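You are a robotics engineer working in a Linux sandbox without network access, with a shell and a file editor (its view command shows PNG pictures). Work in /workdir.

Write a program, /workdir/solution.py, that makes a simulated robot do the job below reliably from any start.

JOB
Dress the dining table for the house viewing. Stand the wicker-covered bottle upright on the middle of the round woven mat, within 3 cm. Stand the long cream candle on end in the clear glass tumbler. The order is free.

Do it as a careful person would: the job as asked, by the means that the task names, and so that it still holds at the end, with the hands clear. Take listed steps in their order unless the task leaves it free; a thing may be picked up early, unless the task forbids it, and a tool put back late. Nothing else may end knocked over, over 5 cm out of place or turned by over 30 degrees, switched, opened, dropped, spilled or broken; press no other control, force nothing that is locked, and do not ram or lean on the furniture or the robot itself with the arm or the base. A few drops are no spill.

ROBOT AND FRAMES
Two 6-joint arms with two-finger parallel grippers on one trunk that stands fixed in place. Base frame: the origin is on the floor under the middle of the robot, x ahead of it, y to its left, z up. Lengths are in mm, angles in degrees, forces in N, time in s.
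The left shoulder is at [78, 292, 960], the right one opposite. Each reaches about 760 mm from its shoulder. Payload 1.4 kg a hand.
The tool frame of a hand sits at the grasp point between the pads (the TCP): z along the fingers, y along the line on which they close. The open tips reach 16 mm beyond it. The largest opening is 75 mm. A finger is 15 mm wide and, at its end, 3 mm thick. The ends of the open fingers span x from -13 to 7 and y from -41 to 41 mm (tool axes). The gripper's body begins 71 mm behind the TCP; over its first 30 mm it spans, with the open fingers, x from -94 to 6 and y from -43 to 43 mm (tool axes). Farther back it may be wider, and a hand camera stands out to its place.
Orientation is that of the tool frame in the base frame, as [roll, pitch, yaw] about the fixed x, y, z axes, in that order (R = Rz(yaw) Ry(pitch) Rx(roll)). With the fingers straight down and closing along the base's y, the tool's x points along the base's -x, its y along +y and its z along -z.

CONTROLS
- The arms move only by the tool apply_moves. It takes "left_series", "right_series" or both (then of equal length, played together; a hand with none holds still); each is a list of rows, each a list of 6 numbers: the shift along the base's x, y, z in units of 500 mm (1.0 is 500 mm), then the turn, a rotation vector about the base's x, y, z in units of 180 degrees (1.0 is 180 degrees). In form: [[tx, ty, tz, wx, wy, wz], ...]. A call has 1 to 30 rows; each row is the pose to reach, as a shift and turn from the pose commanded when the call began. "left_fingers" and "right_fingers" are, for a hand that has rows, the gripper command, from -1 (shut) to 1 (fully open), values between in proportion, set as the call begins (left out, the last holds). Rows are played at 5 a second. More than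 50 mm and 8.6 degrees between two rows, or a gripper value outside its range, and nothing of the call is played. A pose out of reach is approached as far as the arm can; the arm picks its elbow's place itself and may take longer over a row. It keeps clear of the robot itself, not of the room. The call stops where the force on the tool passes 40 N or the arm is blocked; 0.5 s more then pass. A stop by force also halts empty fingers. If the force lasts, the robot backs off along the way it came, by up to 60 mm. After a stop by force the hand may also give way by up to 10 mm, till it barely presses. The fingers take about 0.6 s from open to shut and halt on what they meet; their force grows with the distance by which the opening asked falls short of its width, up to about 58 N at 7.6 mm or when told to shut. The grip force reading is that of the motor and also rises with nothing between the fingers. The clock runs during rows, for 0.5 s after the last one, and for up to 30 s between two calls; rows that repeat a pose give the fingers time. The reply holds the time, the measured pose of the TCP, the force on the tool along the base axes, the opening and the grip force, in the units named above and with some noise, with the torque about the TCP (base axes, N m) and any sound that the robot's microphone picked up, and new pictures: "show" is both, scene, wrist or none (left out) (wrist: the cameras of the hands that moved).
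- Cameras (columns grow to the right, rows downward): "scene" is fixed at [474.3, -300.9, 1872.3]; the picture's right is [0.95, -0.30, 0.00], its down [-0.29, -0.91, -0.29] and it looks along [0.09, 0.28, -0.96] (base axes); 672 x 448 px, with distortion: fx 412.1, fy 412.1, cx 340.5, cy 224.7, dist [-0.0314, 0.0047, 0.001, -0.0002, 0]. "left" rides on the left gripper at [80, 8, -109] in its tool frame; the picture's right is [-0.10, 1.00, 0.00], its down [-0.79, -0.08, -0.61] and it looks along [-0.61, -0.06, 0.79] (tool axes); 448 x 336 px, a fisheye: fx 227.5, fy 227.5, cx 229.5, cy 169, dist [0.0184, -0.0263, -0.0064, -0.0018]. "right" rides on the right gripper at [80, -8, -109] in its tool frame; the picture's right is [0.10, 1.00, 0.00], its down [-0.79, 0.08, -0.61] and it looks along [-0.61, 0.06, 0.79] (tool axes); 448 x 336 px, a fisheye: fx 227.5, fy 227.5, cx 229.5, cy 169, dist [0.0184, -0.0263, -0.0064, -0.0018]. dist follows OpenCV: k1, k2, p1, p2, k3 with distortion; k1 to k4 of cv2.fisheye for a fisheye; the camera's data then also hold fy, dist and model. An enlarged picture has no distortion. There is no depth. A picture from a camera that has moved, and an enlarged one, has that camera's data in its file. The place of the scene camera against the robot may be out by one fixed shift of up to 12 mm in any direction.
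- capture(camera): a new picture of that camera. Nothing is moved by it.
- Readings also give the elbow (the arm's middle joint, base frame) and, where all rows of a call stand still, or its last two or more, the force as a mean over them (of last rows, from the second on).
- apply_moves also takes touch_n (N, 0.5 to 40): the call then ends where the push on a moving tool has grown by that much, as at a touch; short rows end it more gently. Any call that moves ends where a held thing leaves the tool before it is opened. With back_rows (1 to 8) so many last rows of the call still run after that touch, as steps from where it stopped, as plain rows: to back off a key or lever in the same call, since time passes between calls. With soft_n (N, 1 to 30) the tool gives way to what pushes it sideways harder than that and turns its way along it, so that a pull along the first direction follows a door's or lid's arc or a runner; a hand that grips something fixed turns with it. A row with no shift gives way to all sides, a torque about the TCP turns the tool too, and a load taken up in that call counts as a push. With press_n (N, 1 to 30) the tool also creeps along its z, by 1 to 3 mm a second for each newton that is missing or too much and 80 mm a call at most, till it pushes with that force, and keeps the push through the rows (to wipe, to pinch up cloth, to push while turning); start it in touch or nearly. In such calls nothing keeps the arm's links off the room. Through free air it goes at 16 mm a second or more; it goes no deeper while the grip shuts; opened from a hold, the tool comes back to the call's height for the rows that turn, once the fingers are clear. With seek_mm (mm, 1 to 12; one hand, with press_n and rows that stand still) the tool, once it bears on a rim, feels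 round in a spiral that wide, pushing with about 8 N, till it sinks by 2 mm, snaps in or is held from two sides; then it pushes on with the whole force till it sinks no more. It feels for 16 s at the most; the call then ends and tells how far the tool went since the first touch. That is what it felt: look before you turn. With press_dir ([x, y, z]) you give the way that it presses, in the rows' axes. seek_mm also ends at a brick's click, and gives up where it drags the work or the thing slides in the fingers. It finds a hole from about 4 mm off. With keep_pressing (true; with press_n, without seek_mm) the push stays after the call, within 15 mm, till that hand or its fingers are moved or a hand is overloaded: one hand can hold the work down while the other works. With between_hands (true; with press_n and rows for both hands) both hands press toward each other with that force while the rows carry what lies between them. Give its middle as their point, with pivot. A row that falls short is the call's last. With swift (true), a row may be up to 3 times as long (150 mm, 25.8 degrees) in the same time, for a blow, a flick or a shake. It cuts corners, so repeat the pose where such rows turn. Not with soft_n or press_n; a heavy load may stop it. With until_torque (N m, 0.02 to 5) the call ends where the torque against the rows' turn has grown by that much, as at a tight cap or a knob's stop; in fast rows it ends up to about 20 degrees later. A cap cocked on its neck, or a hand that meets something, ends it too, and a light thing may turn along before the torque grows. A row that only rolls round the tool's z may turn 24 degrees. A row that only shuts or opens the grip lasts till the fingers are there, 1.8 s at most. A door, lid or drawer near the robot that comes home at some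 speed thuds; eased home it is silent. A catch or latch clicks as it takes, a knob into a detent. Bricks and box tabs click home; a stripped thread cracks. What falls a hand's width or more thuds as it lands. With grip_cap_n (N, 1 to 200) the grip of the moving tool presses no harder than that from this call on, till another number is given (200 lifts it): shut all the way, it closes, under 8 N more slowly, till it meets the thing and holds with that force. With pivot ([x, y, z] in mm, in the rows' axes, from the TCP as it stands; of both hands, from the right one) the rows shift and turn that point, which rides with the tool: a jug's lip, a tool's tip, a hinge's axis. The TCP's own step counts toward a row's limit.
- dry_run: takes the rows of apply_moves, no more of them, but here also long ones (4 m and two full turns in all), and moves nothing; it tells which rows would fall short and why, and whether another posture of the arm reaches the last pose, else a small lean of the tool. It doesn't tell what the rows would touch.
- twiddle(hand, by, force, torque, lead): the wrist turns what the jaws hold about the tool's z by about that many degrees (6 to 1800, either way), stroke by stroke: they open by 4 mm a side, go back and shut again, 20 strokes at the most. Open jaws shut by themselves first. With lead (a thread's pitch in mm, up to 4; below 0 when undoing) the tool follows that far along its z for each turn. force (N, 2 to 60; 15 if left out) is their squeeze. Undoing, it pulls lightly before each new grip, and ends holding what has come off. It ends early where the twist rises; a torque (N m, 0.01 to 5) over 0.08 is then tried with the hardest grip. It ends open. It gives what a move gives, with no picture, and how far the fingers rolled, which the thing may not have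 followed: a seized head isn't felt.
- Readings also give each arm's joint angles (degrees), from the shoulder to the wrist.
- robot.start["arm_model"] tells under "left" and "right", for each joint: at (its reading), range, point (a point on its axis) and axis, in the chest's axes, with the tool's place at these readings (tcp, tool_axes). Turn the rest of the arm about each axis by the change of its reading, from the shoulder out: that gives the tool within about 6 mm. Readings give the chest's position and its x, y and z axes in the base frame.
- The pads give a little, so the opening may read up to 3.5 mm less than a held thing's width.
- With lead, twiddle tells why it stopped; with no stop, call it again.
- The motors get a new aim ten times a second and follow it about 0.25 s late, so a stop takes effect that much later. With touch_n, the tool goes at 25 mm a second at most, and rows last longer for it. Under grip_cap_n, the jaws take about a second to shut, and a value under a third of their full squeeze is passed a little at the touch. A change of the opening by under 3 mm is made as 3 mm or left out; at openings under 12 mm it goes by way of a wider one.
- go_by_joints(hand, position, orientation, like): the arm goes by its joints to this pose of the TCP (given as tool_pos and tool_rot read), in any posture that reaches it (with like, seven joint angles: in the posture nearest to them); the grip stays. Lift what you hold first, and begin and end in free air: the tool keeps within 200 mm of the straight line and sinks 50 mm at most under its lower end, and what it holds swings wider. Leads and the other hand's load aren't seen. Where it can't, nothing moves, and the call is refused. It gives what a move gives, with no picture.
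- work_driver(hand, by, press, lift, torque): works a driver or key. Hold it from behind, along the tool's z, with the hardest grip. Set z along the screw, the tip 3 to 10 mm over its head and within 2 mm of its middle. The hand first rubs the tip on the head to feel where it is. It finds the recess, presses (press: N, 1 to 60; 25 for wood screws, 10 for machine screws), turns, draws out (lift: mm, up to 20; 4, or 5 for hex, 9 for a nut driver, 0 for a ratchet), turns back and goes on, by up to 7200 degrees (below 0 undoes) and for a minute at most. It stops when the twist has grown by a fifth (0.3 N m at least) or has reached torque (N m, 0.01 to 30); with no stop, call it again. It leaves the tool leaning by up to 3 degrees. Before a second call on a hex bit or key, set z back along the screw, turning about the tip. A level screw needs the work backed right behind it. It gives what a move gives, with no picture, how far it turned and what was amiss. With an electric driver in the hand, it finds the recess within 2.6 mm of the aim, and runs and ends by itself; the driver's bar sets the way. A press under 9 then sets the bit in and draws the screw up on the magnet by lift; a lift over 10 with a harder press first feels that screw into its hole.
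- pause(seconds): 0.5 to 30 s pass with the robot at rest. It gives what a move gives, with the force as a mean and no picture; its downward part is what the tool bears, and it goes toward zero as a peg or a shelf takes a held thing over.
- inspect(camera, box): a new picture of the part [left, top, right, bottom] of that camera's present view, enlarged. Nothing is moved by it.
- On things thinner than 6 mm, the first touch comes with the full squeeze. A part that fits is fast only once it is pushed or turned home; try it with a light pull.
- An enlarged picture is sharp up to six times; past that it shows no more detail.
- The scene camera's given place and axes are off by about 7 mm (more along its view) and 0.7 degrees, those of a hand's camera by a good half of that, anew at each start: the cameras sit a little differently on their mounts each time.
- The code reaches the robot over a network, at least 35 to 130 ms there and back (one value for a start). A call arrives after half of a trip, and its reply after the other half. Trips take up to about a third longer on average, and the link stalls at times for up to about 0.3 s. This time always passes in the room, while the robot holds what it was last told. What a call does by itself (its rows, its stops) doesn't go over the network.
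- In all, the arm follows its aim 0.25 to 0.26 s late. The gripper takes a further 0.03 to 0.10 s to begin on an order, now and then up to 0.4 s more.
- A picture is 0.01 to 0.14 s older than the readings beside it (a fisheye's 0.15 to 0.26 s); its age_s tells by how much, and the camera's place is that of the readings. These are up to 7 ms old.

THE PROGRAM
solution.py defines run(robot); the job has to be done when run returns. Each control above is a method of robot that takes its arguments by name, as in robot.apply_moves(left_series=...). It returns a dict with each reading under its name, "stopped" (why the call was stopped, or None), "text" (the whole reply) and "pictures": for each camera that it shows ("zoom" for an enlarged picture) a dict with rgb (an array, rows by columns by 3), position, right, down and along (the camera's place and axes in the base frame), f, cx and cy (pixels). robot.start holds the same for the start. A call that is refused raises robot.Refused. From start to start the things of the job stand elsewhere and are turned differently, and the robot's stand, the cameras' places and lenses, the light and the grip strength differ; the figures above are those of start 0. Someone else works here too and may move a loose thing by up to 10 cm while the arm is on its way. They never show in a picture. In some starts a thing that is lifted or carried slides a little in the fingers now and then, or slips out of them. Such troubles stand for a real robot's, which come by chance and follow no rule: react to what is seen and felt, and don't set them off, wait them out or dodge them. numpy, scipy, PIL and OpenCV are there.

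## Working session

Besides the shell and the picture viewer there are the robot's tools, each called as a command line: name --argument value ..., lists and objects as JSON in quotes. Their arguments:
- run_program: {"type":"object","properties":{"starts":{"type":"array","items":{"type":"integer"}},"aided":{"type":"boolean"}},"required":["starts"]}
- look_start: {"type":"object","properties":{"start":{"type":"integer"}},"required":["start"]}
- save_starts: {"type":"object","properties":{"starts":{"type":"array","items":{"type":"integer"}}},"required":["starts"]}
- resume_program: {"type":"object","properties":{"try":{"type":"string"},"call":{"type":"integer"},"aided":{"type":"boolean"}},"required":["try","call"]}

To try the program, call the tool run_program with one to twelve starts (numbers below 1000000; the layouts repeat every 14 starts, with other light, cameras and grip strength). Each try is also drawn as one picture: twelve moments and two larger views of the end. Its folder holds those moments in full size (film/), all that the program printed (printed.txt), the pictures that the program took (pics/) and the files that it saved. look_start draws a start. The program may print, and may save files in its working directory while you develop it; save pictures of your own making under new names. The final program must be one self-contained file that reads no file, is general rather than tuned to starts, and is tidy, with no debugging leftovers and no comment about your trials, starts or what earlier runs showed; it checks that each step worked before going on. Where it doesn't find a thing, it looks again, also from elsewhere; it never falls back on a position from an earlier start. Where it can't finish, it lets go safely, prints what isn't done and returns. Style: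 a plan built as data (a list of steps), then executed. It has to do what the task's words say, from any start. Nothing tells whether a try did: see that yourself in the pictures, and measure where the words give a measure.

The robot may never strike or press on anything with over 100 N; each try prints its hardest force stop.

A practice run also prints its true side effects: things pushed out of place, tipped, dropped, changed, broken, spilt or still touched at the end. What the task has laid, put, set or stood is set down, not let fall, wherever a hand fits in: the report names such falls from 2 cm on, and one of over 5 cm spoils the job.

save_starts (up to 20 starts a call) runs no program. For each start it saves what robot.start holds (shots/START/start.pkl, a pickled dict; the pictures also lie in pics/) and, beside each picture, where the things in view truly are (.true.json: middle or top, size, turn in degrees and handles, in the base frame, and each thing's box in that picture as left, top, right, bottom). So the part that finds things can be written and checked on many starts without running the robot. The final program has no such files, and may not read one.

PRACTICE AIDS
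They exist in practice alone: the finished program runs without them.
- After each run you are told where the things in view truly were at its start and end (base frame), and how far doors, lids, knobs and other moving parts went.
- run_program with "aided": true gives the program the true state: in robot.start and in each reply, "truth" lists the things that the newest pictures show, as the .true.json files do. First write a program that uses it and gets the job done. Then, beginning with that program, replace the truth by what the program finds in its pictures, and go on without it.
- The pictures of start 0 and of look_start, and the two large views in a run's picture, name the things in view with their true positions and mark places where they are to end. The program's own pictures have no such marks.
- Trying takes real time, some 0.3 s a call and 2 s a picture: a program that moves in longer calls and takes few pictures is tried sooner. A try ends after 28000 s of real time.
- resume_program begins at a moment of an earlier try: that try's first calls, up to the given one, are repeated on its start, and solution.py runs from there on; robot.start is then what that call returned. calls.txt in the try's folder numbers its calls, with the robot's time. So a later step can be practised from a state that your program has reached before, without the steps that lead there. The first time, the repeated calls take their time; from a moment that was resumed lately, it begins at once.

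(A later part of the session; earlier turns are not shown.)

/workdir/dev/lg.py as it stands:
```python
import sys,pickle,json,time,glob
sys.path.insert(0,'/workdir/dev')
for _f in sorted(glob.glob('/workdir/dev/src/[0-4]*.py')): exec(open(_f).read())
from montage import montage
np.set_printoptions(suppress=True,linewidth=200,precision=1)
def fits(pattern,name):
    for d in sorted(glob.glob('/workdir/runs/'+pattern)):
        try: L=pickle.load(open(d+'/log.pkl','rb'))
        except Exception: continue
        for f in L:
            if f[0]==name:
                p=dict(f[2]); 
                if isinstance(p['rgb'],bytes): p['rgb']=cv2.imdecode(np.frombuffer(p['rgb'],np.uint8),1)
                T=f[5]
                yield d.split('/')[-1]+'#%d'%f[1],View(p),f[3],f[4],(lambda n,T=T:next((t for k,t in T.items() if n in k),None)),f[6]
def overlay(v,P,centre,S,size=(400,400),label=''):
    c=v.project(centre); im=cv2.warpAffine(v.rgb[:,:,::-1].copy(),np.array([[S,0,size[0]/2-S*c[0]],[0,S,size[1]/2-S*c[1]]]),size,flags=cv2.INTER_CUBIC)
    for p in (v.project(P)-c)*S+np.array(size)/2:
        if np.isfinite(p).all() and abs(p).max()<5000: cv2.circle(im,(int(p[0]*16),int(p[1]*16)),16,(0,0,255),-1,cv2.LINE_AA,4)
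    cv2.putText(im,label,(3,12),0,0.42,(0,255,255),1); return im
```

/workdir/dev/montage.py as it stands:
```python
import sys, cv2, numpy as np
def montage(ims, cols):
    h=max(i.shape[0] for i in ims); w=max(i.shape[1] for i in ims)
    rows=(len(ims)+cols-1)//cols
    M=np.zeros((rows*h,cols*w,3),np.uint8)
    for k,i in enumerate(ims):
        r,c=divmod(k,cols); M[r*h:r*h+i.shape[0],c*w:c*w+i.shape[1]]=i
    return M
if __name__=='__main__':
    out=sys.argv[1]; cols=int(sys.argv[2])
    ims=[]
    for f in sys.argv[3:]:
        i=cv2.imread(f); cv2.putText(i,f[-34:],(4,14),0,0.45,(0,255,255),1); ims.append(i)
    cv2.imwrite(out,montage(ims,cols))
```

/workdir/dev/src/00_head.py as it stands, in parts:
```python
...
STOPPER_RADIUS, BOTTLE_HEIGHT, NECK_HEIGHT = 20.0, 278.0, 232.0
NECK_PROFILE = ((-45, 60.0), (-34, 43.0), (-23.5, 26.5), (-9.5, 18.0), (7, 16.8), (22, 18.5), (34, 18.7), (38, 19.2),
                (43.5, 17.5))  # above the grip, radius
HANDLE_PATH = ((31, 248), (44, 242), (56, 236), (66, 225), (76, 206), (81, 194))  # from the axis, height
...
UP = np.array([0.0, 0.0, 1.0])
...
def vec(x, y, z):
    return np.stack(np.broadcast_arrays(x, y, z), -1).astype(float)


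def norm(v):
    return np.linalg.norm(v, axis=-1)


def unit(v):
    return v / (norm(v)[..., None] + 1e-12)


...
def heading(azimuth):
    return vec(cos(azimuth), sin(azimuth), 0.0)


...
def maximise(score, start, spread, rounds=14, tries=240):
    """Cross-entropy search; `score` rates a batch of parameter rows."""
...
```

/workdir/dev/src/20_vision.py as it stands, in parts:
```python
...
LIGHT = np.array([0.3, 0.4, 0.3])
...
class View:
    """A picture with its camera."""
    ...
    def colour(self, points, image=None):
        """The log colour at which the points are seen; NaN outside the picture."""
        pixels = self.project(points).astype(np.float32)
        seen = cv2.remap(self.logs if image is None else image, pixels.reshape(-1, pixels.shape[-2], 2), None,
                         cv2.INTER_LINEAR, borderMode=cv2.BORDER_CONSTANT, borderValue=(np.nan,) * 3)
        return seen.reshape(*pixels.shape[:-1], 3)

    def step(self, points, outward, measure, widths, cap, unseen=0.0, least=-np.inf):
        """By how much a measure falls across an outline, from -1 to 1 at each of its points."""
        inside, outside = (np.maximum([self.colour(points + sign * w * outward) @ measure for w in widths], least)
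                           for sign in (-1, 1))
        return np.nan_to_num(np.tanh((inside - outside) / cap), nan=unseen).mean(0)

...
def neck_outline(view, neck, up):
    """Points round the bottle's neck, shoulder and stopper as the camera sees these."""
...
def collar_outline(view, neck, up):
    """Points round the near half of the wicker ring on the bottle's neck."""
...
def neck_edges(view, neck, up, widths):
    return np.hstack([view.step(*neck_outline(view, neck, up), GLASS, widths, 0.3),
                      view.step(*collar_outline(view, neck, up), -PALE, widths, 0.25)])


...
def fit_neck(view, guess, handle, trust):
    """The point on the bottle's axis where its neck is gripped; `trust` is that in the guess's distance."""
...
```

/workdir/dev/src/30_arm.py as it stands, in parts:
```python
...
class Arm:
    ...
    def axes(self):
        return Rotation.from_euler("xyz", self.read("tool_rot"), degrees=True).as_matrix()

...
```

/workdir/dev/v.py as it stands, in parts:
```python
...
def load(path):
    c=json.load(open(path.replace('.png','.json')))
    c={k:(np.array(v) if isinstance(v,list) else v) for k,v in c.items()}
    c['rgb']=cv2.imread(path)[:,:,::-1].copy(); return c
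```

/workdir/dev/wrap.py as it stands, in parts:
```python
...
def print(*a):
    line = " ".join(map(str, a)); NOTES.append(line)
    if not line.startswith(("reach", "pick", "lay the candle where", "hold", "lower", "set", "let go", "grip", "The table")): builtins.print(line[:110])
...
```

View /workdir/dev/m1.png

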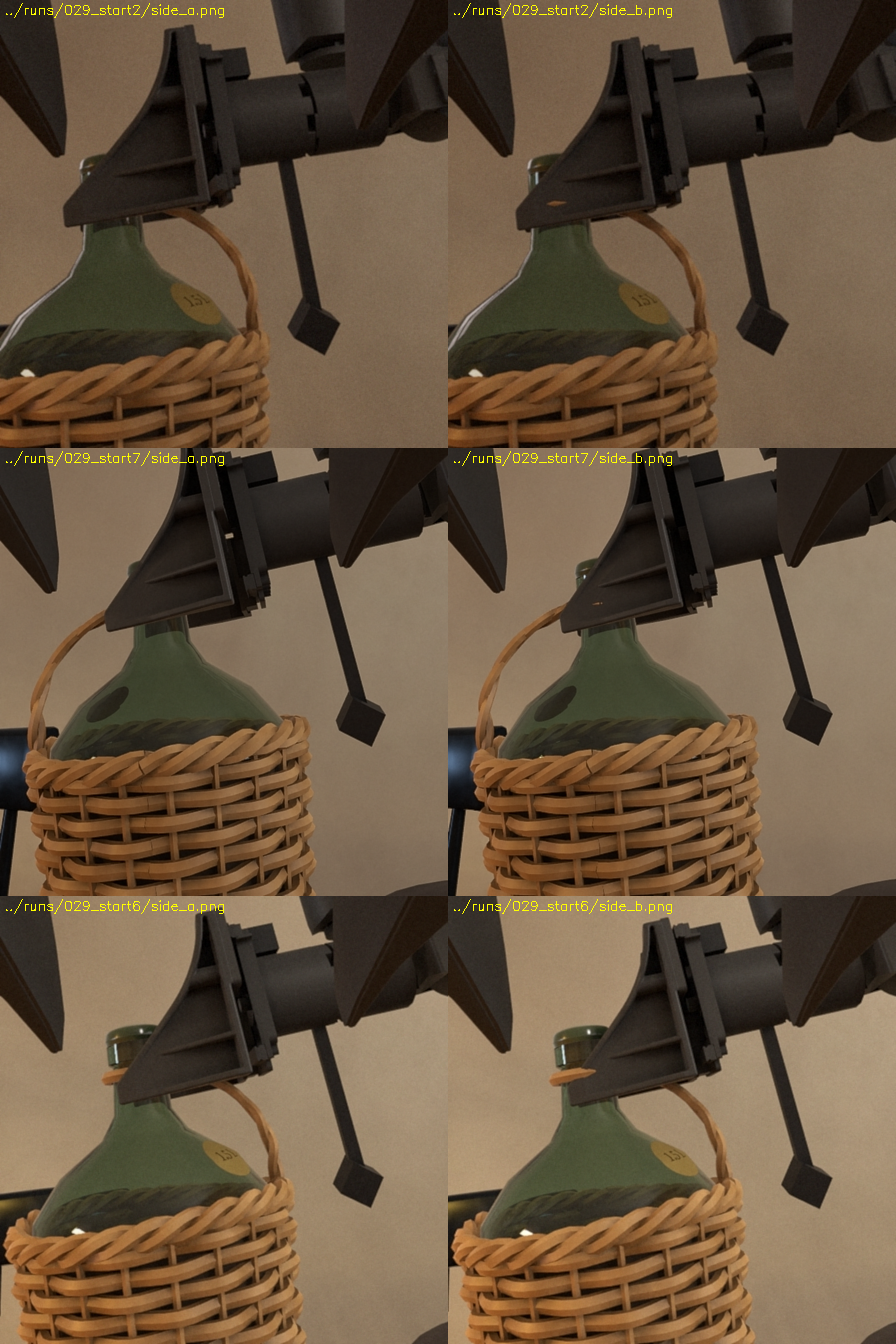

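```bash
cd /workdir/dev && ls ../shots | tr '\n' ' '; cat > f1.py <<'E'
from lg import *
ims=[]
for s in (2,7,6,4,5,14,28,0,1,9,11,12):
    d='/workdir/runs/028_start%d'%s if s!=6 else '/workdir/runs/029_start6'
    f=sorted(glob.glob(d+'/pics/*_right.png'))[1]
    j=json.load(open(f[:-3]+'json')); j['rgb']=cv2.imread(f)[:,:,::-1]
    v=View(j)
    j0=json.load(open(d+'/pics/000_right.json')); 
    st=pickle.load(open('/workdir/shots/%d/start.pkl'%s,'rb')) if glob.glob('/workdir/shots/%d/start.pkl'%s) else None
    if st is None: continue
    p0=st['pictures']['right']; R0=Rotation.from_euler('xyz',st['right_tool_rot'],degrees=True).as_matrix()
    C=np.array([p0['right'],p0['down'],p0['along']])@R0; c=(np.array(p0['position'])-st['right_tool_pos'])@R0
    print(s,c,C[2]*100,j['f'],j['cx'],j['cy'])
    v.position,v.axes=c,C
    P=np.array([(x,sg*y,16) for x in (7,-13) for y in (37.5,40.5) for sg in (1,-1)],float)
    ims.append(overlay(v,P,np.array([0,0,8.]),2.6,(450,220),str(s)))
cv2.imwrite('m1.png',montage(ims,3))
E
python f1.py
```

```text
0 1 10 11 12 13 14 15 16 17 18 19 2 20 21 22 23 24 25 26 27 28 29 3 30 31 32 33 34 35 36 37 38 39 4 40 41 42 43 44 45 46 47 48 49 5 50 51 52 53 54 55 56 57 58 59 6 60 61 62 63 64 65 66 67 68 69 7 70 71 72 73 74 75 76 77 78 79 8 80 81 82 83 84 85 86 87 88 89 9 90 91 92 93 94 95 96 97 98 99 2 [  80.5   -7.7 -109.7] [-60.8   5.9  79.2] 227.5 229.5 169.0
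7 [  80.7   -8.1 -109.3] [-60.9   5.8  79.1] 227.5 229.5 169.0
6 [  79.6   -8.1 -109.4] [-61.   6.  79.] 227.5 229.5 169.0
4 [  80.4   -7.5 -109.2] [-61.1   6.1  78.9] 227.5 229.5 169.0
5 [  80.5   -7.7 -109.6] [-61.   6.  79.] 227.5 229.5 169.0
14 [  79.5   -7.9 -109.8] [-60.9   6.   79.1] 227.5 229.5 169.0
28 [  80.3   -7.7 -109.4] [-60.8   5.9  79.2] 227.5 229.5 169.0
0 [  80.5   -8.2 -109.7] [-61.    5.9  79. ] 227.5 229.5 169.0
1 [  79.9   -8.2 -109.6] [-61.   6.  79.] 227.5 229.5 169.0
9 [  80.2   -8.2 -109.4] [-60.9   5.9  79.1] 227.5 229.5 169.0
11 [  79.8   -7.6 -109.8] [-60.9   6.   79.1] 227.5 229.5 169.0
12 [  81.8   -8.1 -108.2] [-61.   6.  79.] 227.5 229.5 169.0
```

View /workdir/dev/m1.png

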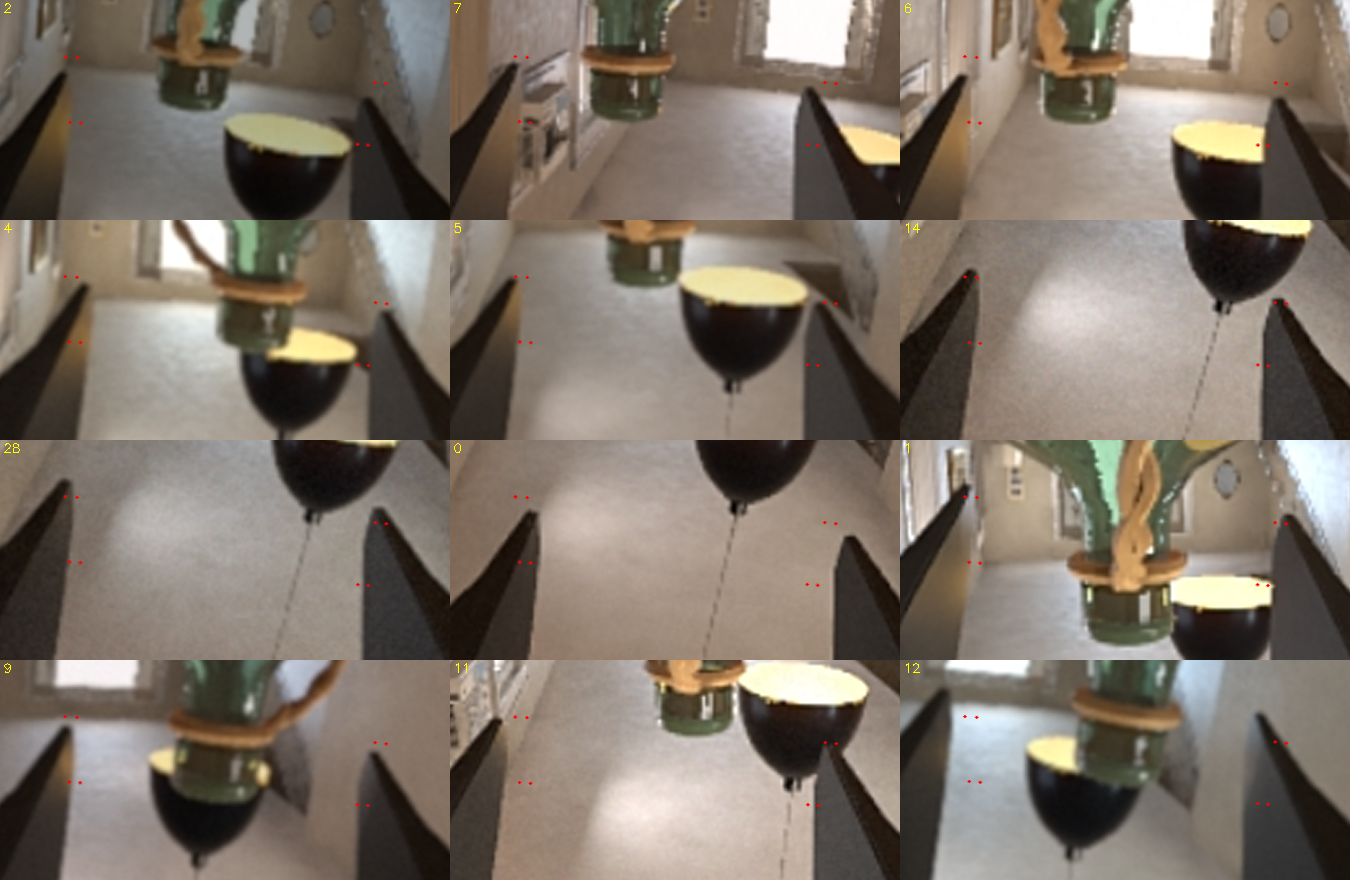

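```bash
cd /workdir/dev && cat > f2.py <<'E'
from lg import *
def tip_outline(opening,t0=3.0,k=0.3,x1=-10.0):
    d=np.linspace(2,24,10); one=np.ones(10)
    outer=vec(7.0,opening/2+t0+k*d,16-d); inner=vec(np.linspace(5,x1,10),opening/2,16.0)
    P=np.vstack([outer,inner,[[7,opening/2+1.5,16]]*2])
    N=np.vstack([vec(0,one,0.5),vec(0,-one,0),[[0.6,0,0.8]]*2])
    return np.vstack([P,P*[1,-1,1]]),unit(np.vstack([N,N*[1,-1,1]]))
def fit(v,opening,**k):
    P,N=tip_outline(opening,**k)
    def score(rows,w): return v.step(P-rows[:,None],N,-LIGHT,w,0.25).mean(-1)-2e-4*np.square(rows).sum(-1)
    r=maximise(lambda r:score(r,(2.0,4.0)),np.zeros(3),[4,4,5],8)[0]
    r,q=maximise(lambda r:score(r,(0.5,1.2)),r,[1.5]*3,10)
    return r,q,P-r
def tool_view(s,side,f=None):
    st=pickle.load(open('/workdir/shots/%d/start.pkl'%s,'rb'))
    p0=st['pictures'][side]; R0=Rotation.from_euler('xyz',st[side+'_tool_rot'],degrees=True).as_matrix()
    j=dict(p0)
    if f: j['rgb']=cv2.imread(f)[:,:,::-1]
    v=View(j); v.axes=v.axes@R0; v.position=(v.position-st[side+'_tool_pos'])@R0
    return v
if __name__=='__main__':
  ims=[]
  for s in (2,7,6,4,5,14,28,0,1,9,11,12):
    d='/workdir/runs/028_start%d'%s if s!=6 else '/workdir/runs/029_start6'
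    out=''
    for n,f in enumerate(sorted(glob.glob(d+'/pics/*_right.png'))[:4]):
        v=tool_view(s,'right',f); r,q,P=fit(v,75.0); out+=' %s %.2f |'%(r@v.axes.T,q)
        if n==1: ims.append(overlay(v,P,np.array([0,0,8.])-r,2.6,(450,220),str(s)))
    print(s,out)
  cv2.imwrite('m1.png',montage(ims,3))
E
python f2.py
```

```text
2  [ 3.2 -6.3 -2. ] 0.36 | [ 3.  -4.3 -6.1] 0.63 | [ 2.9 -8.   0.4] 0.67 | [ 3.  -6.6 -2.3] 0.80 |
7  [-14.6   1.   -5.7] 0.31 | [ 4.3 -4.8 -4.1] 0.59 | [ 4.  -4.1 -6.7] 0.77 | [ 4.1 -4.1 -6.5] 0.77 |
6  [ 1.2 -7.2  2.3] 0.43 | [ 1.4 -5.8  1.3] 0.63 | [ 0.2 -9.4  8.4] 0.59 | [ 1.1 -8.5  4.7] 0.74 |
4  [ 0.1 -5.6  3.5] 0.29 | [-1.8 -1.7 -8.8] 0.64 | [-1.6 -5.  -2. ] 0.66 | [-2.  -4.8 -3.7] 0.67 |
5  [ 3.1 -3.9  1.1] 0.38 | [ 2.7 -0.9 -2. ] 0.73 | [ 2.4 -1.5 -1.9] 0.82 | [ 2.4 -1.4 -2.1] 0.84 |
14  [ 1.  -2.1  0.7] 0.42 | [ 0.5  0.4 -2.5] 0.83 | [ 0.4 -1.4  0.6] 0.76 | [ 0.3 -1.9  1.6] 0.76 |
28  [1.4 0.5 3.3] 0.39 | [1.1 2.3 0.9] 0.83 | [1.  0.9 3.1] 0.76 | [ 1.5 -1.3  7.5] 0.69 |
0  [-0.9 -5.2 12.6] 0.42 | [-4.2 -4.7  2.2] 0.81 | [-4.2 -4.7  2. ] 0.82 | [-4.2 -4.7  2.1] 0.82 |
1  [-0.7  0.5  2.7] 0.43 | [ 0.2 -1.9  9.3] 0.65 | [-0.6  1.3  3.3] 0.66 | [-0.4  0.9  5.2] 0.83 |
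9  [ 7.2 -5.3 17.1] 0.39 | [ 1.4 -3.4 -3.1] 0.76 | [ 1.4 -3.4 -3. ] 0.75 | [ 1.4 -3.3 -3.3] 0.74 |
11  [ 2.5 -2.7  8. ] 0.37 | [ 2.8 -5.3 13. ] 0.65 | [ 2.7 -5.7 13.5] 0.64 | [ 2.7 -7.1 16.4] 0.61 |
12  [ 4.9  7.4 -7.2] 0.55 | [5.2 1.  9.8] 0.73 | [5.3 1.8 8.3] 0.70 | [6.3 5.3 1.4] 0.81 |
```

View /workdir/dev/m1.png

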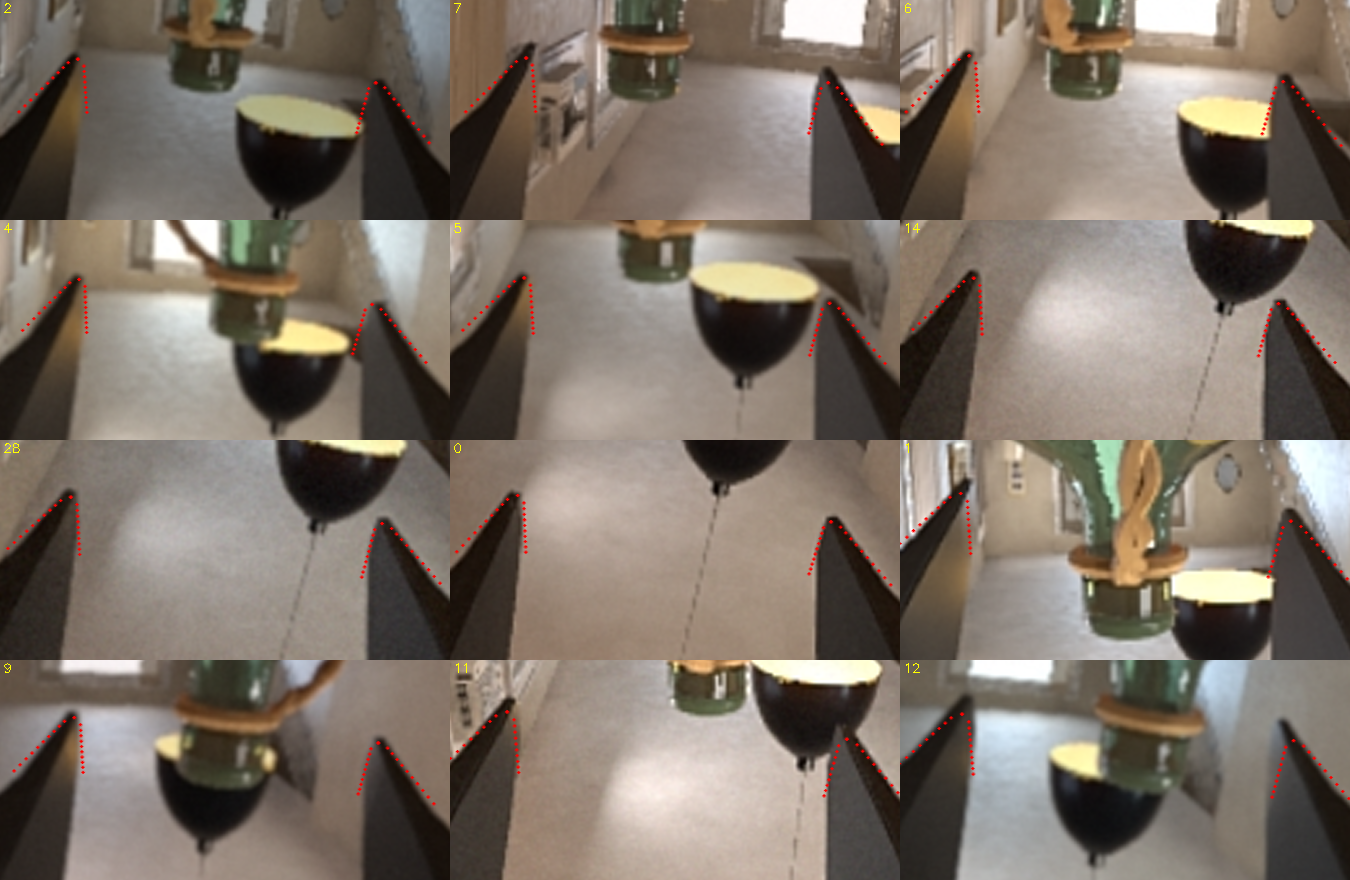

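```bash
cd /workdir/dev && cat > f3.py <<'E'
from f2 import *
ims=[]
for s,sh in ((14,[0.5,0.4,-2.5]),(28,[1.1,2.3,0.9]),(0,[-4.2,-4.7,2.2])):
    f=sorted(glob.glob('/workdir/runs/028_start%d/pics/*_right.png'%s))[1]
    v=tool_view(s,'right',f); v.position=v.position+np.array(sh)@v.axes
    for sg in (1,-1):
        # inner plane
        x,z=np.meshgrid(np.arange(20,-80,-0.25),np.arange(30,-60,-0.25))
        a=np.exp(v.colour(vec(x,sg*37.5,z)))-10
        y,z2=np.meshgrid(np.arange(25,85,0.25),np.arange(30,-60,-0.25))
        b=np.exp(v.colour(vec(7.0,sg*y,z2)))-10
        im=np.nan_to_num(np.hstack([a,b])*1.6).clip(0,255).astype(np.uint8)[:,:,::-1].copy()
        im[::40,::4]=(0,0,255); im[::4,::40]=(0,0,255)
        ims.append(im)
cv2.imwrite('m1.png',montage(ims,2))
E
python f3.py
```

```text
(no output)
```

View /workdir/dev/m1.png

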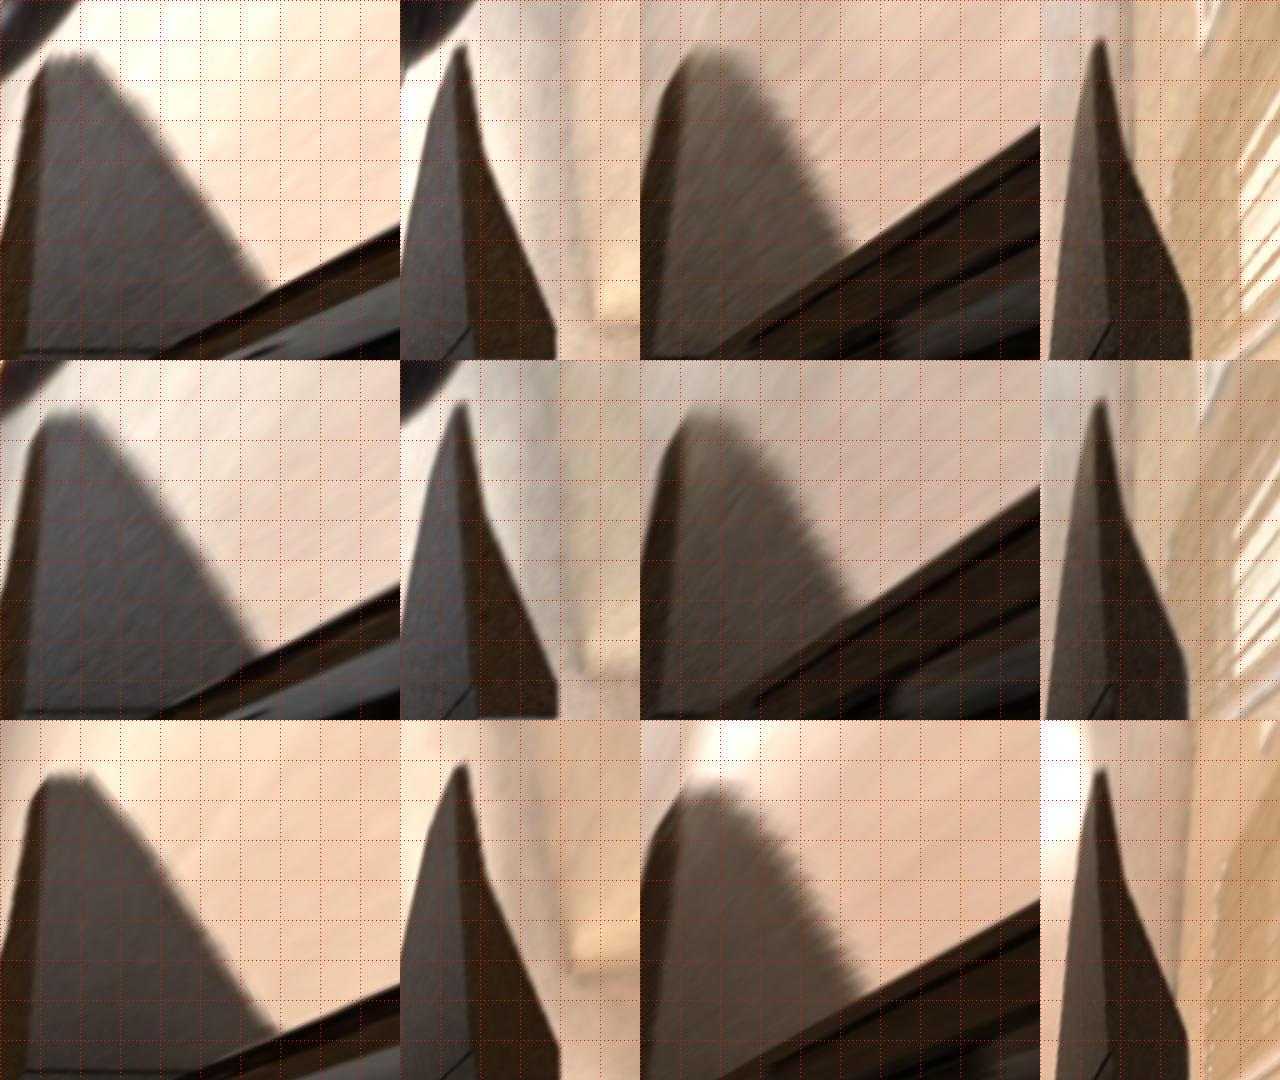

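```bash
cd /workdir/dev && cat > f4.py <<'E'
from f2 import *
def outline(p,opening=75.0):
    x0,s0,t0,k1,kink,k2=p
    d=np.linspace(2,50,17); e=np.linspace(3,40,12)
    outer=vec(7.0,opening/2+t0+k1*d+(k2-k1)*np.maximum(d-kink,0),16-d)
    top=vec(x0-s0*e,opening/2,16-e); tip=vec(np.linspace(5,x0+1,4),opening/2,16.0)
    P=np.vstack([outer,top,tip,[[7,opening/2+t0/2,16]]*4])
    N=np.vstack([np.tile([0,1,0.3],(17,1)),np.tile([0,-1,0.],(16,1)),[[0.6,0,0.8]]*4])
    return np.vstack([P,P*[1,-1,1]]),unit(np.vstack([N,N*[1,-1,1]]))
def fit(v,p,start=None,opening=75.0):
    P,N=outline(p,opening)
    def score(rows,w): return v.step(P-rows[:,None],N,-LIGHT,w,0.3).mean(-1)-1e-4*np.square(rows).sum(-1)
    r=maximise(lambda r:score(r,(2.0,4.0)),np.zeros(3),[4,4,5],8)[0] if start is None else start
    return maximise(lambda r:score(r,(0.4,1.0)),r,[1.5]*3,10)
V=[]
for s in (2,7,6,4,5,14,28,0,1,9,11,12):
    d='/workdir/runs/028_start%d'%s if s!=6 else '/workdir/runs/029_start6'
    V+=[(s,tool_view(s,'right',f)) for f in sorted(glob.glob(d+'/pics/*_right.png'))[1:4]]
p=np.array([-7,0.73,3,0.15,25,0.41])
for it in range(5):
    R=[fit(v,p)[0] for s,v in V]
    def sc(rows):
        O=[outline(r) for r in rows]; P=np.array([o[0] for o in O]); N=O[0][1]
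        return np.mean([v.step(P-r,N,-LIGHT,(0.4,1.0),0.3).mean(-1) for (s,v),r in zip(V,R)],0)
    p,q=maximise(sc,p,[1.5,0.05,0.4,0.02,3,0.03],8,80); print(np.round(p,2).tolist(),q,np.mean(R,0),np.std(R,0))
ims=[]
for s,v in V:
    r,q=fit(v,p); print(s,r,r@v.axes.T,'%.2f'%q)
for s,v in V[::3]:
    r,q=fit(v,p); ims.append(overlay(v,outline(p)[0]-r,np.array([0,0,-3.])-r,2.2,(450,260),str(s)))
cv2.imwrite('m1.png',montage(ims,3))
E
python f4.py
```

```text
[-8.01, 0.67, 2.95, 0.13, 24.19, 0.42] 0.8843002715965698 [-0.6  1.3  3.1] [4.  2.7 4.1]
[-8.01, 0.67, 2.95, 0.13, 24.19, 0.42] 0.8861170287307002 [-0.7  1.3  3.1] [4.  2.7 4.2]
[-8.01, 0.67, 2.95, 0.13, 24.19, 0.42] 0.8861170287307002 [-0.7  1.3  3.1] [4.  2.7 4.2]
[-8.01, 0.67, 2.95, 0.13, 24.19, 0.42] 0.8861170287307002 [-0.7  1.3  3.1] [4.  2.7 4.2]
[-8.01, 0.67, 2.95, 0.13, 24.19, 0.42] 0.8861170287307002 [-0.7  1.3  3.1] [4.  2.7 4.2]
2 [4.  2.7 2.9] [ 3.  -4.7  0.1] 0.86
2 [3.7 2.5 3.7] [ 2.8 -5.   0.8] 0.88
2 [4.3 2.5 2. ] [ 2.9 -4.4 -0.8] 0.94
7 [ 5.1  3.4 -3.7] [ 3.9 -1.4 -5.8] 0.80
7 [ 5.3  3.3 -4. ] [ 3.8 -1.4 -6.1] 0.93
7 [ 5.4  3.2 -4.3] [ 3.7 -1.3 -6.5] 0.93
6 [1.4 0.5 6.4] [ 0.7 -5.   4.3] 0.79
6 [1.  0.6 9. ] [ 0.7 -6.2  6.6] 0.79
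6 [1.4 0.7 7. ] [ 0.8 -5.4  4.7] 0.88
4 [ 3.4 -2.5 -0.6] [-2.1 -2.5 -2.7] 0.85
4 [ 3.5 -2.5 -1. ] [-2.1 -2.3 -3.1] 0.82
4 [ 3.5 -2.5 -0.9] [-2.1 -2.4 -3. ] 0.84
5 [0.4 2.3 0.8] [ 2.4 -0.6  0.6] 0.88
5 [0.5 2.3 0.7] [ 2.4 -0.6  0.4] 0.92
5 [0.4 2.3 1.2] [ 2.4 -0.9  0.9] 0.94
14 [-1.   0.6 -0.5] [0.5 1.1 0.3] 0.95
14 [-1.3  0.5  0.3] [0.4 0.8 1.1] 0.87
14 [-1.5  0.8  1.5] [0.7 0.3 2.2] 0.84
28 [-4.6  1.5  1.2] [1.  3.  3.8] 0.93
28 [-4.9  1.5  2.8] [1.  2.2 5.3] 0.87
28 [-4.9  1.4  3.2] [1.  2.  5.6] 0.82
0 [-0.5 -4.1  7.1] [-4.2 -4.3  5.7] 0.96
0 [-0.6 -4.1  7.3] [-4.2 -4.3  5.9] 0.96
0 [-0.6 -4.1  7.4] [-4.2 -4.4  5.9] 0.97
1 [-6.   0.5  6.7] [-0.1  0.6  9. ] 0.81
1 [-5.9  0.4  6.1] [-0.2  0.9  8.4] 0.81
1 [-5.5  0.3  5. ] [-0.2  1.3  7.3] 0.94
9 [2.3 1.3 2.4] [ 1.5 -3.2  0.6] 0.91
9 [2.4 1.3 2.4] [ 1.5 -3.3  0.5] 0.91
9 [2.3 1.3 2.4] [ 1.5 -3.2  0.6] 0.91
11 [-5.3  3.3 11.9] [ 2.7 -2.8 12.8] 0.84
11 [-5.5  3.2 12.2] [ 2.7 -2.9 13.2] 0.84
11 [-5.7  3.1 11.1] [ 2.5 -2.1 12.5] 0.83
12 [-6.9  6.8  0.3] [6.1 5.7 4.8] 0.87
12 [-6.9  6.7  0.5] [6.  5.6 5. ] 0.88
12 [-6.7  6.8  0. ] [6.1 5.8 4.5] 0.92
```

View /workdir/dev/m1.png

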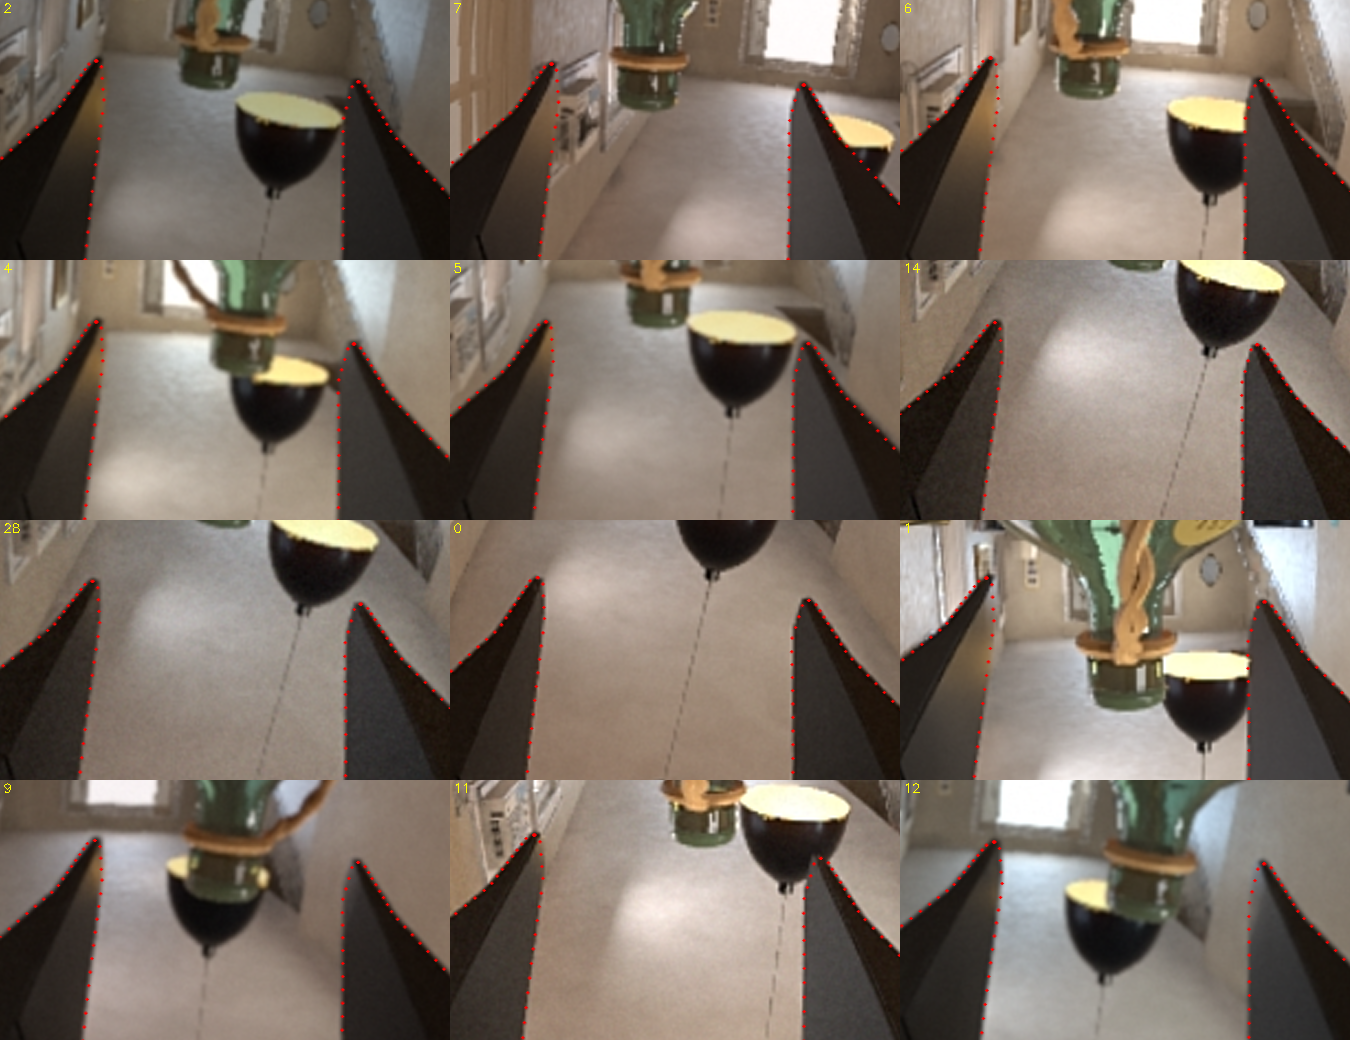

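```bash
cd /workdir/dev && python - <<'E'
import json,glob
for t in json.load(open(glob.glob('/workdir/shots/7/pics/*scene.true.json')[0])):
    if any(k in t['name'] for k in ('demi','stopper','candle')): print(t)
E
cat > k5.py <<'E'
from lg import *
ims=[]
for pat in ('028_start7','028_start12'):
  L=list(fits(pat,'fit_neck'))
  for n,v,a,o,T,last in (L[0],L[-1]):
    (p,up),q=o
    P=np.vstack([neck_outline(v,p[None],up[None])[0][0],collar_outline(v,p[None],up[None])[0][0]])
    S=6.0*norm(p-v.position)/v.focal[0]
    ims.append(overlay(v,P,p+5*UP,S,(640,600),n[-12:]+' %.2f d%.0f'%(q,norm(p-v.position))))
cv2.imwrite('/workdir/dev/m1.png',montage(ims,2))
E
python k5.py
```

```text
Traceback (most recent call last):
  File "<stdin>", line 3, in <module>
  File "<stdin>", line 3, in <genexpr>
TypeError: string indices must be integers, not 'str'
```

View /workdir/dev/m1.png

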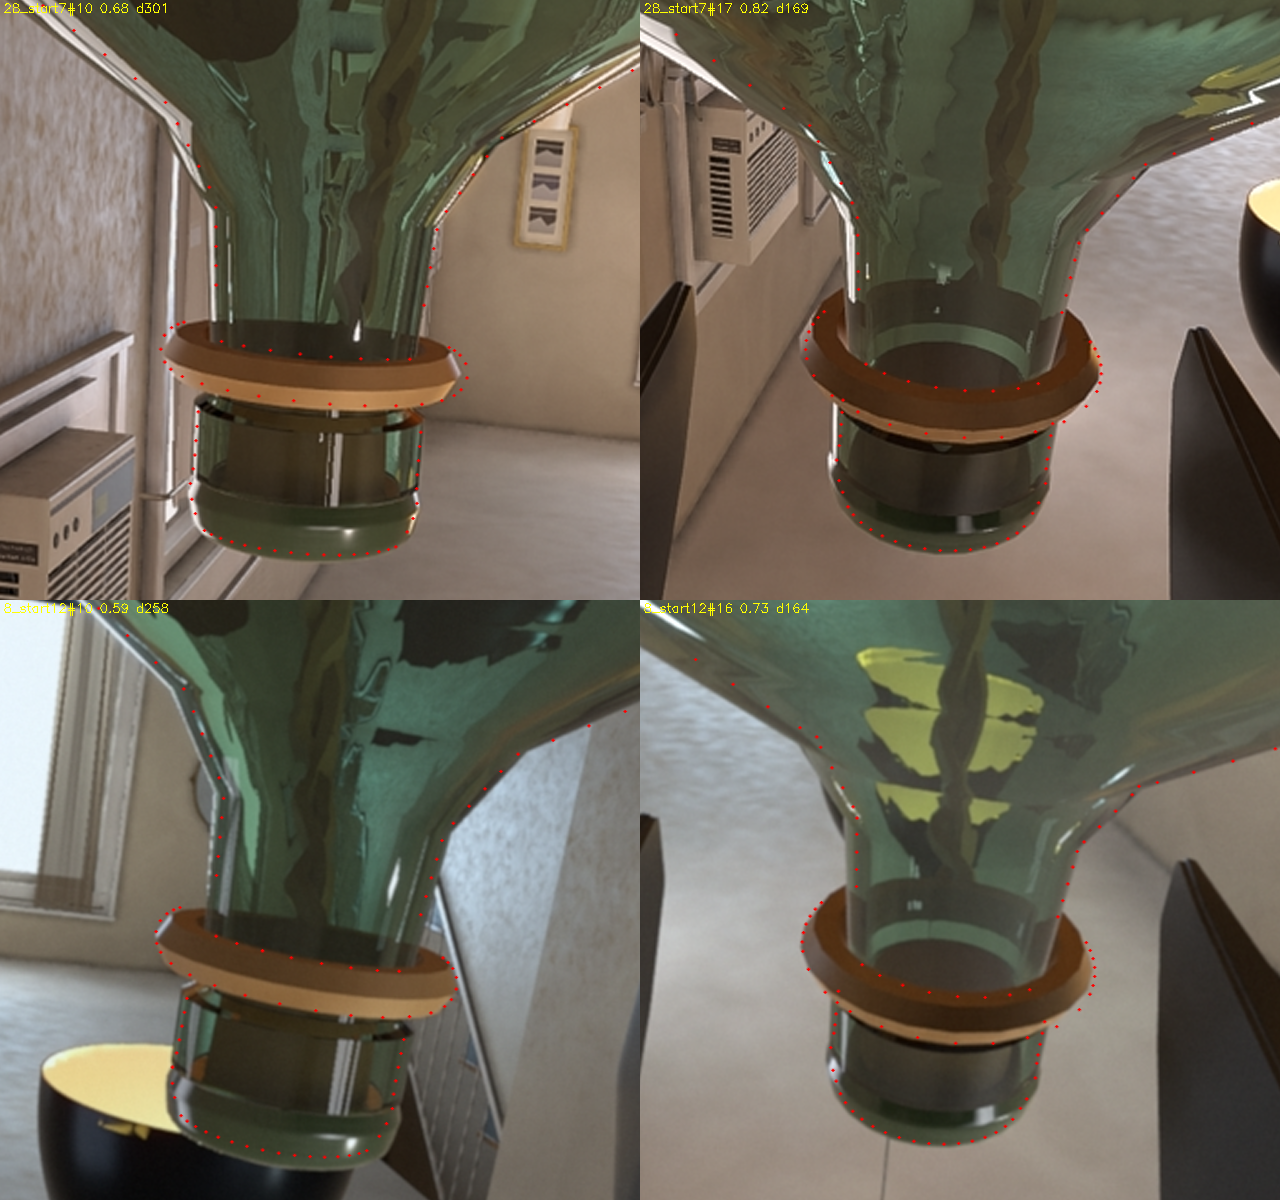

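```bash
cd /workdir/dev && python - <<'E'
import json,glob
J=json.load(open(glob.glob('/workdir/shots/7/pics/*scene.true.json')[0]))
L=J if isinstance(J,list) else next(v for v in J.values() if isinstance(v,list))
for t in L:
    if any(k in t['name'] for k in ('demi','stopper','candle')): print(t)
E
cat > k6.py <<'E'
from lg import *
import lg
D=[]
for pat in ('028_start*','029_start*'):
  for n,v,a,o,T,last in fits(pat,'fit_neck'):
    (p,up),q=o
    if q>0.55 and not v.fisheye and n.startswith('028'): D.append([n,v,a[1],p,up])
print(len(D))
base=np.array(NECK_PROFILE)
def setshape(p):
    prof=base.copy(); prof[:,1]+=p[:9]; prof[-1,0]+=p[9]; prof[:4,0]+=p[13]
    lg.NECK_PROFILE=tuple(map(tuple,prof)); lg.COLLAR_RADIUS=21.7+p[10]; lg.COLLAR_CANE=3.6+p[11]; lg.COLLAR_RISE=14.7+p[12]
def mask(v,p,up,handle):
    reach, height = np.linspace(HANDLE_PATH[:-1], HANDLE_PATH[1:], 4).reshape(-1, 2).T
    cane = reach[:, None] * heading(handle) + (height[:, None] - NECK_HEIGHT) * UP
    points = np.vstack([o(v, p[None], up[None])[0][0] for o in (neck_outline, collar_outline)])
    return norm(np.cross(p + cane - v.position, unit(points - v.position)[:, None])).min(-1) > 9
P=np.zeros(14)
for it in range(4):
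    M=[mask(v,p,up,h) for n,v,h,p,up in D]
    def sc(rows):
        out=[]
        for r in rows:
            setshape(r); out.append(np.mean([neck_edges(v,p[None],up[None],(0.4,1.0))[0,m].mean() for (n,v,h,p,up),m in zip(D,M)]))
        return np.array(out)
    P,q=maximise(sc,P,[1,0.7,0.5,0.3,0.3,0.3,0.3,0.3,0.5,0.5,0.3,0.2,0.3,0.5],7,64); setshape(P)
    print(np.round(lg.NECK_PROFILE,1).tolist(),np.round([lg.COLLAR_RADIUS,lg.COLLAR_CANE,lg.COLLAR_RISE],2).tolist(),q)
    dd=[]
    for d in D:
        (p,up),q=fit_neck(d[1],d[3],d[2],0.0); dd.append(norm(p-d[1].position)/norm(d[3]-d[1].position)); d[3],d[4]=p,up
    print(np.mean(dd),np.std(dd))
for n,v,h,p,up in D: print(n,p,'%.0f'%norm(p-v.position))
E
time python k6.py
```

```text
{'name': 'wicker demijohn', 'centre': [524.0, -376.0, 883.0], 'size': [170.0, 172.0, 266.0], 'yaw': 83.0, 'tilt': 0, 'foot_top_z': [750.0, 1016.0], 'box': [147, 276, 234, 355]}
{'name': 'dinner candle', 'centre': [484.0, 276.0, 761.0], 'size': [241.0, 21.0, 22.0], 'yaw': 179.0, 'tilt': 0, 'foot_top_z': [750.0, 772.0], 'box': [407, 158, 449, 241]}
{'name': 'green stopper', 'centre': [523.0, -376.0, 1014.0], 'size': [40.0, 40.0, 28.0], 'yaw': 83.0, 'tilt': 0, 'foot_top_z': [1000.0, 1028.0], 'box': [157, 309, 176, 329]}
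41
[[-44.8, 60.0], [-33.8, 42.5], [-23.3, 26.8], [-9.3, 18.4], [7.0, 16.7], [22.0, 18.6], [34.0, 18.8], [38.0, 19.1], [44.1, 17.0]] [20.85, 3.76, 14.37] 0.6156975037806658
0.9865658943850478 0.024139936700178572
[[-44.9, 59.2], [-33.9, 42.8], [-23.4, 27.1], [-9.4, 18.6], [7.0, 17.2], [22.0, 18.9], [34.0, 19.0], [38.0, 19.0], [44.3, 16.9]] [20.51, 3.91, 14.64] 0.6453005418698
0.9969868552883556 0.021763887169878166
[[-44.8, 59.0], [-33.8, 42.8], [-23.3, 27.5], [-9.3, 18.7], [7.0, 17.1], [22.0, 18.8], [34.0, 19.1], [38.0, 19.1], [44.6, 16.7]] [20.31, 4.08, 14.95] 0.6548450812691153
0.9991529768283847 0.019562129215888693
[[-44.7, 58.9], [-33.7, 42.8], [-23.2, 27.6], [-9.2, 18.6], [7.0, 17.2], [22.0, 18.9], [34.0, 19.1], [38.0, 19.1], [44.8, 16.4]] [20.17, 4.24, 15.21] 0.6541307501571267
1.000196604120122 0.009270929811640313
028_start0#10 [ 652.9 -335.4  964.2] 303
028_start0#13 [ 653.8 -334.9  970. ] 216
028_start0#18 [ 657.1 -335.6  973.4] 173
028_start1#10 [ 396.1 -349.2 1000.9] 240
028_start1#13 [ 398.1 -344.2 1004.1] 207
028_start1#17 [ 393.6 -345.3 1002.5] 162
028_start11#10 [ 581.2 -345.6  996.9] 280
028_start11#13 [ 583.2 -345.3  994.5] 201
028_start11#17 [ 583.2 -345.3  993.2] 162
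028_start12#10 [ 426.4 -357.3  973.4] 259
028_start12#13 [ 420.7 -357.4  974.8] 205
028_start12#16 [ 419.  -356.7  973.6] 159
028_start14#10 [ 659.7 -338.   963.2] 298
028_start14#13 [ 666.  -337.   970.3] 218
028_start14#17 [ 661.8 -337.7  970.2] 164
028_start2#10 [ 500.3 -294.9  983.6] 308
028_start2#13 [ 505.3 -291.   986.9] 219
028_start2#17 [ 508.4 -291.2  989.7] 173
028_start2#21 [ 491.6 -294.9  978.1] 144
028_start28#10 [ 656.9 -340.1  959. ] 295
028_start28#13 [ 659.9 -339.5  964.7] 203
028_start28#17 [ 655.2 -341.1  962. ] 158
028_start28#22 [ 658.8 -340.2  966.1] 158
028_start3#10 [ 445.2 -336.5  986.8] 286
028_start3#13 [ 444.7 -342.1  988.6] 208
028_start3#16 [ 445.2 -343.1  989.4] 169
028_start4#11 [ 446.8 -371.   984.7] 301
028_start4#23 [ 445.4 -384.1  967.2] 274
028_start4#26 [ 449.6 -387.3  974.6] 214
028_start4#31 [ 453.1 -390.2  979.7] 177
028_start4#34 [ 452.9 -390.8  980.3] 169
028_start5#10 [ 555.4 -351.9  972.5] 294
028_start5#13 [ 560.5 -345.2  976.8] 209
028_start5#17 [ 560.4 -342.8  977.1] 170
028_start5#22 [ 557.7 -343.6  977.2] 162
028_start7#10 [ 535.7 -380.1  990.5] 309
028_start7#13 [ 533.1 -380.3  992.6] 216
028_start7#17 [ 534.9 -380.6  994.4] 168
028_start9#36 [ 453.7 -390.7  980.5] 267
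028_start9#39 [ 450.3 -391.9  982.2] 202
028_start9#42 [ 449.9 -391.6  983.5] 167
real	1m40.055s
user	1m40.024s
sys	0m0.168s
```

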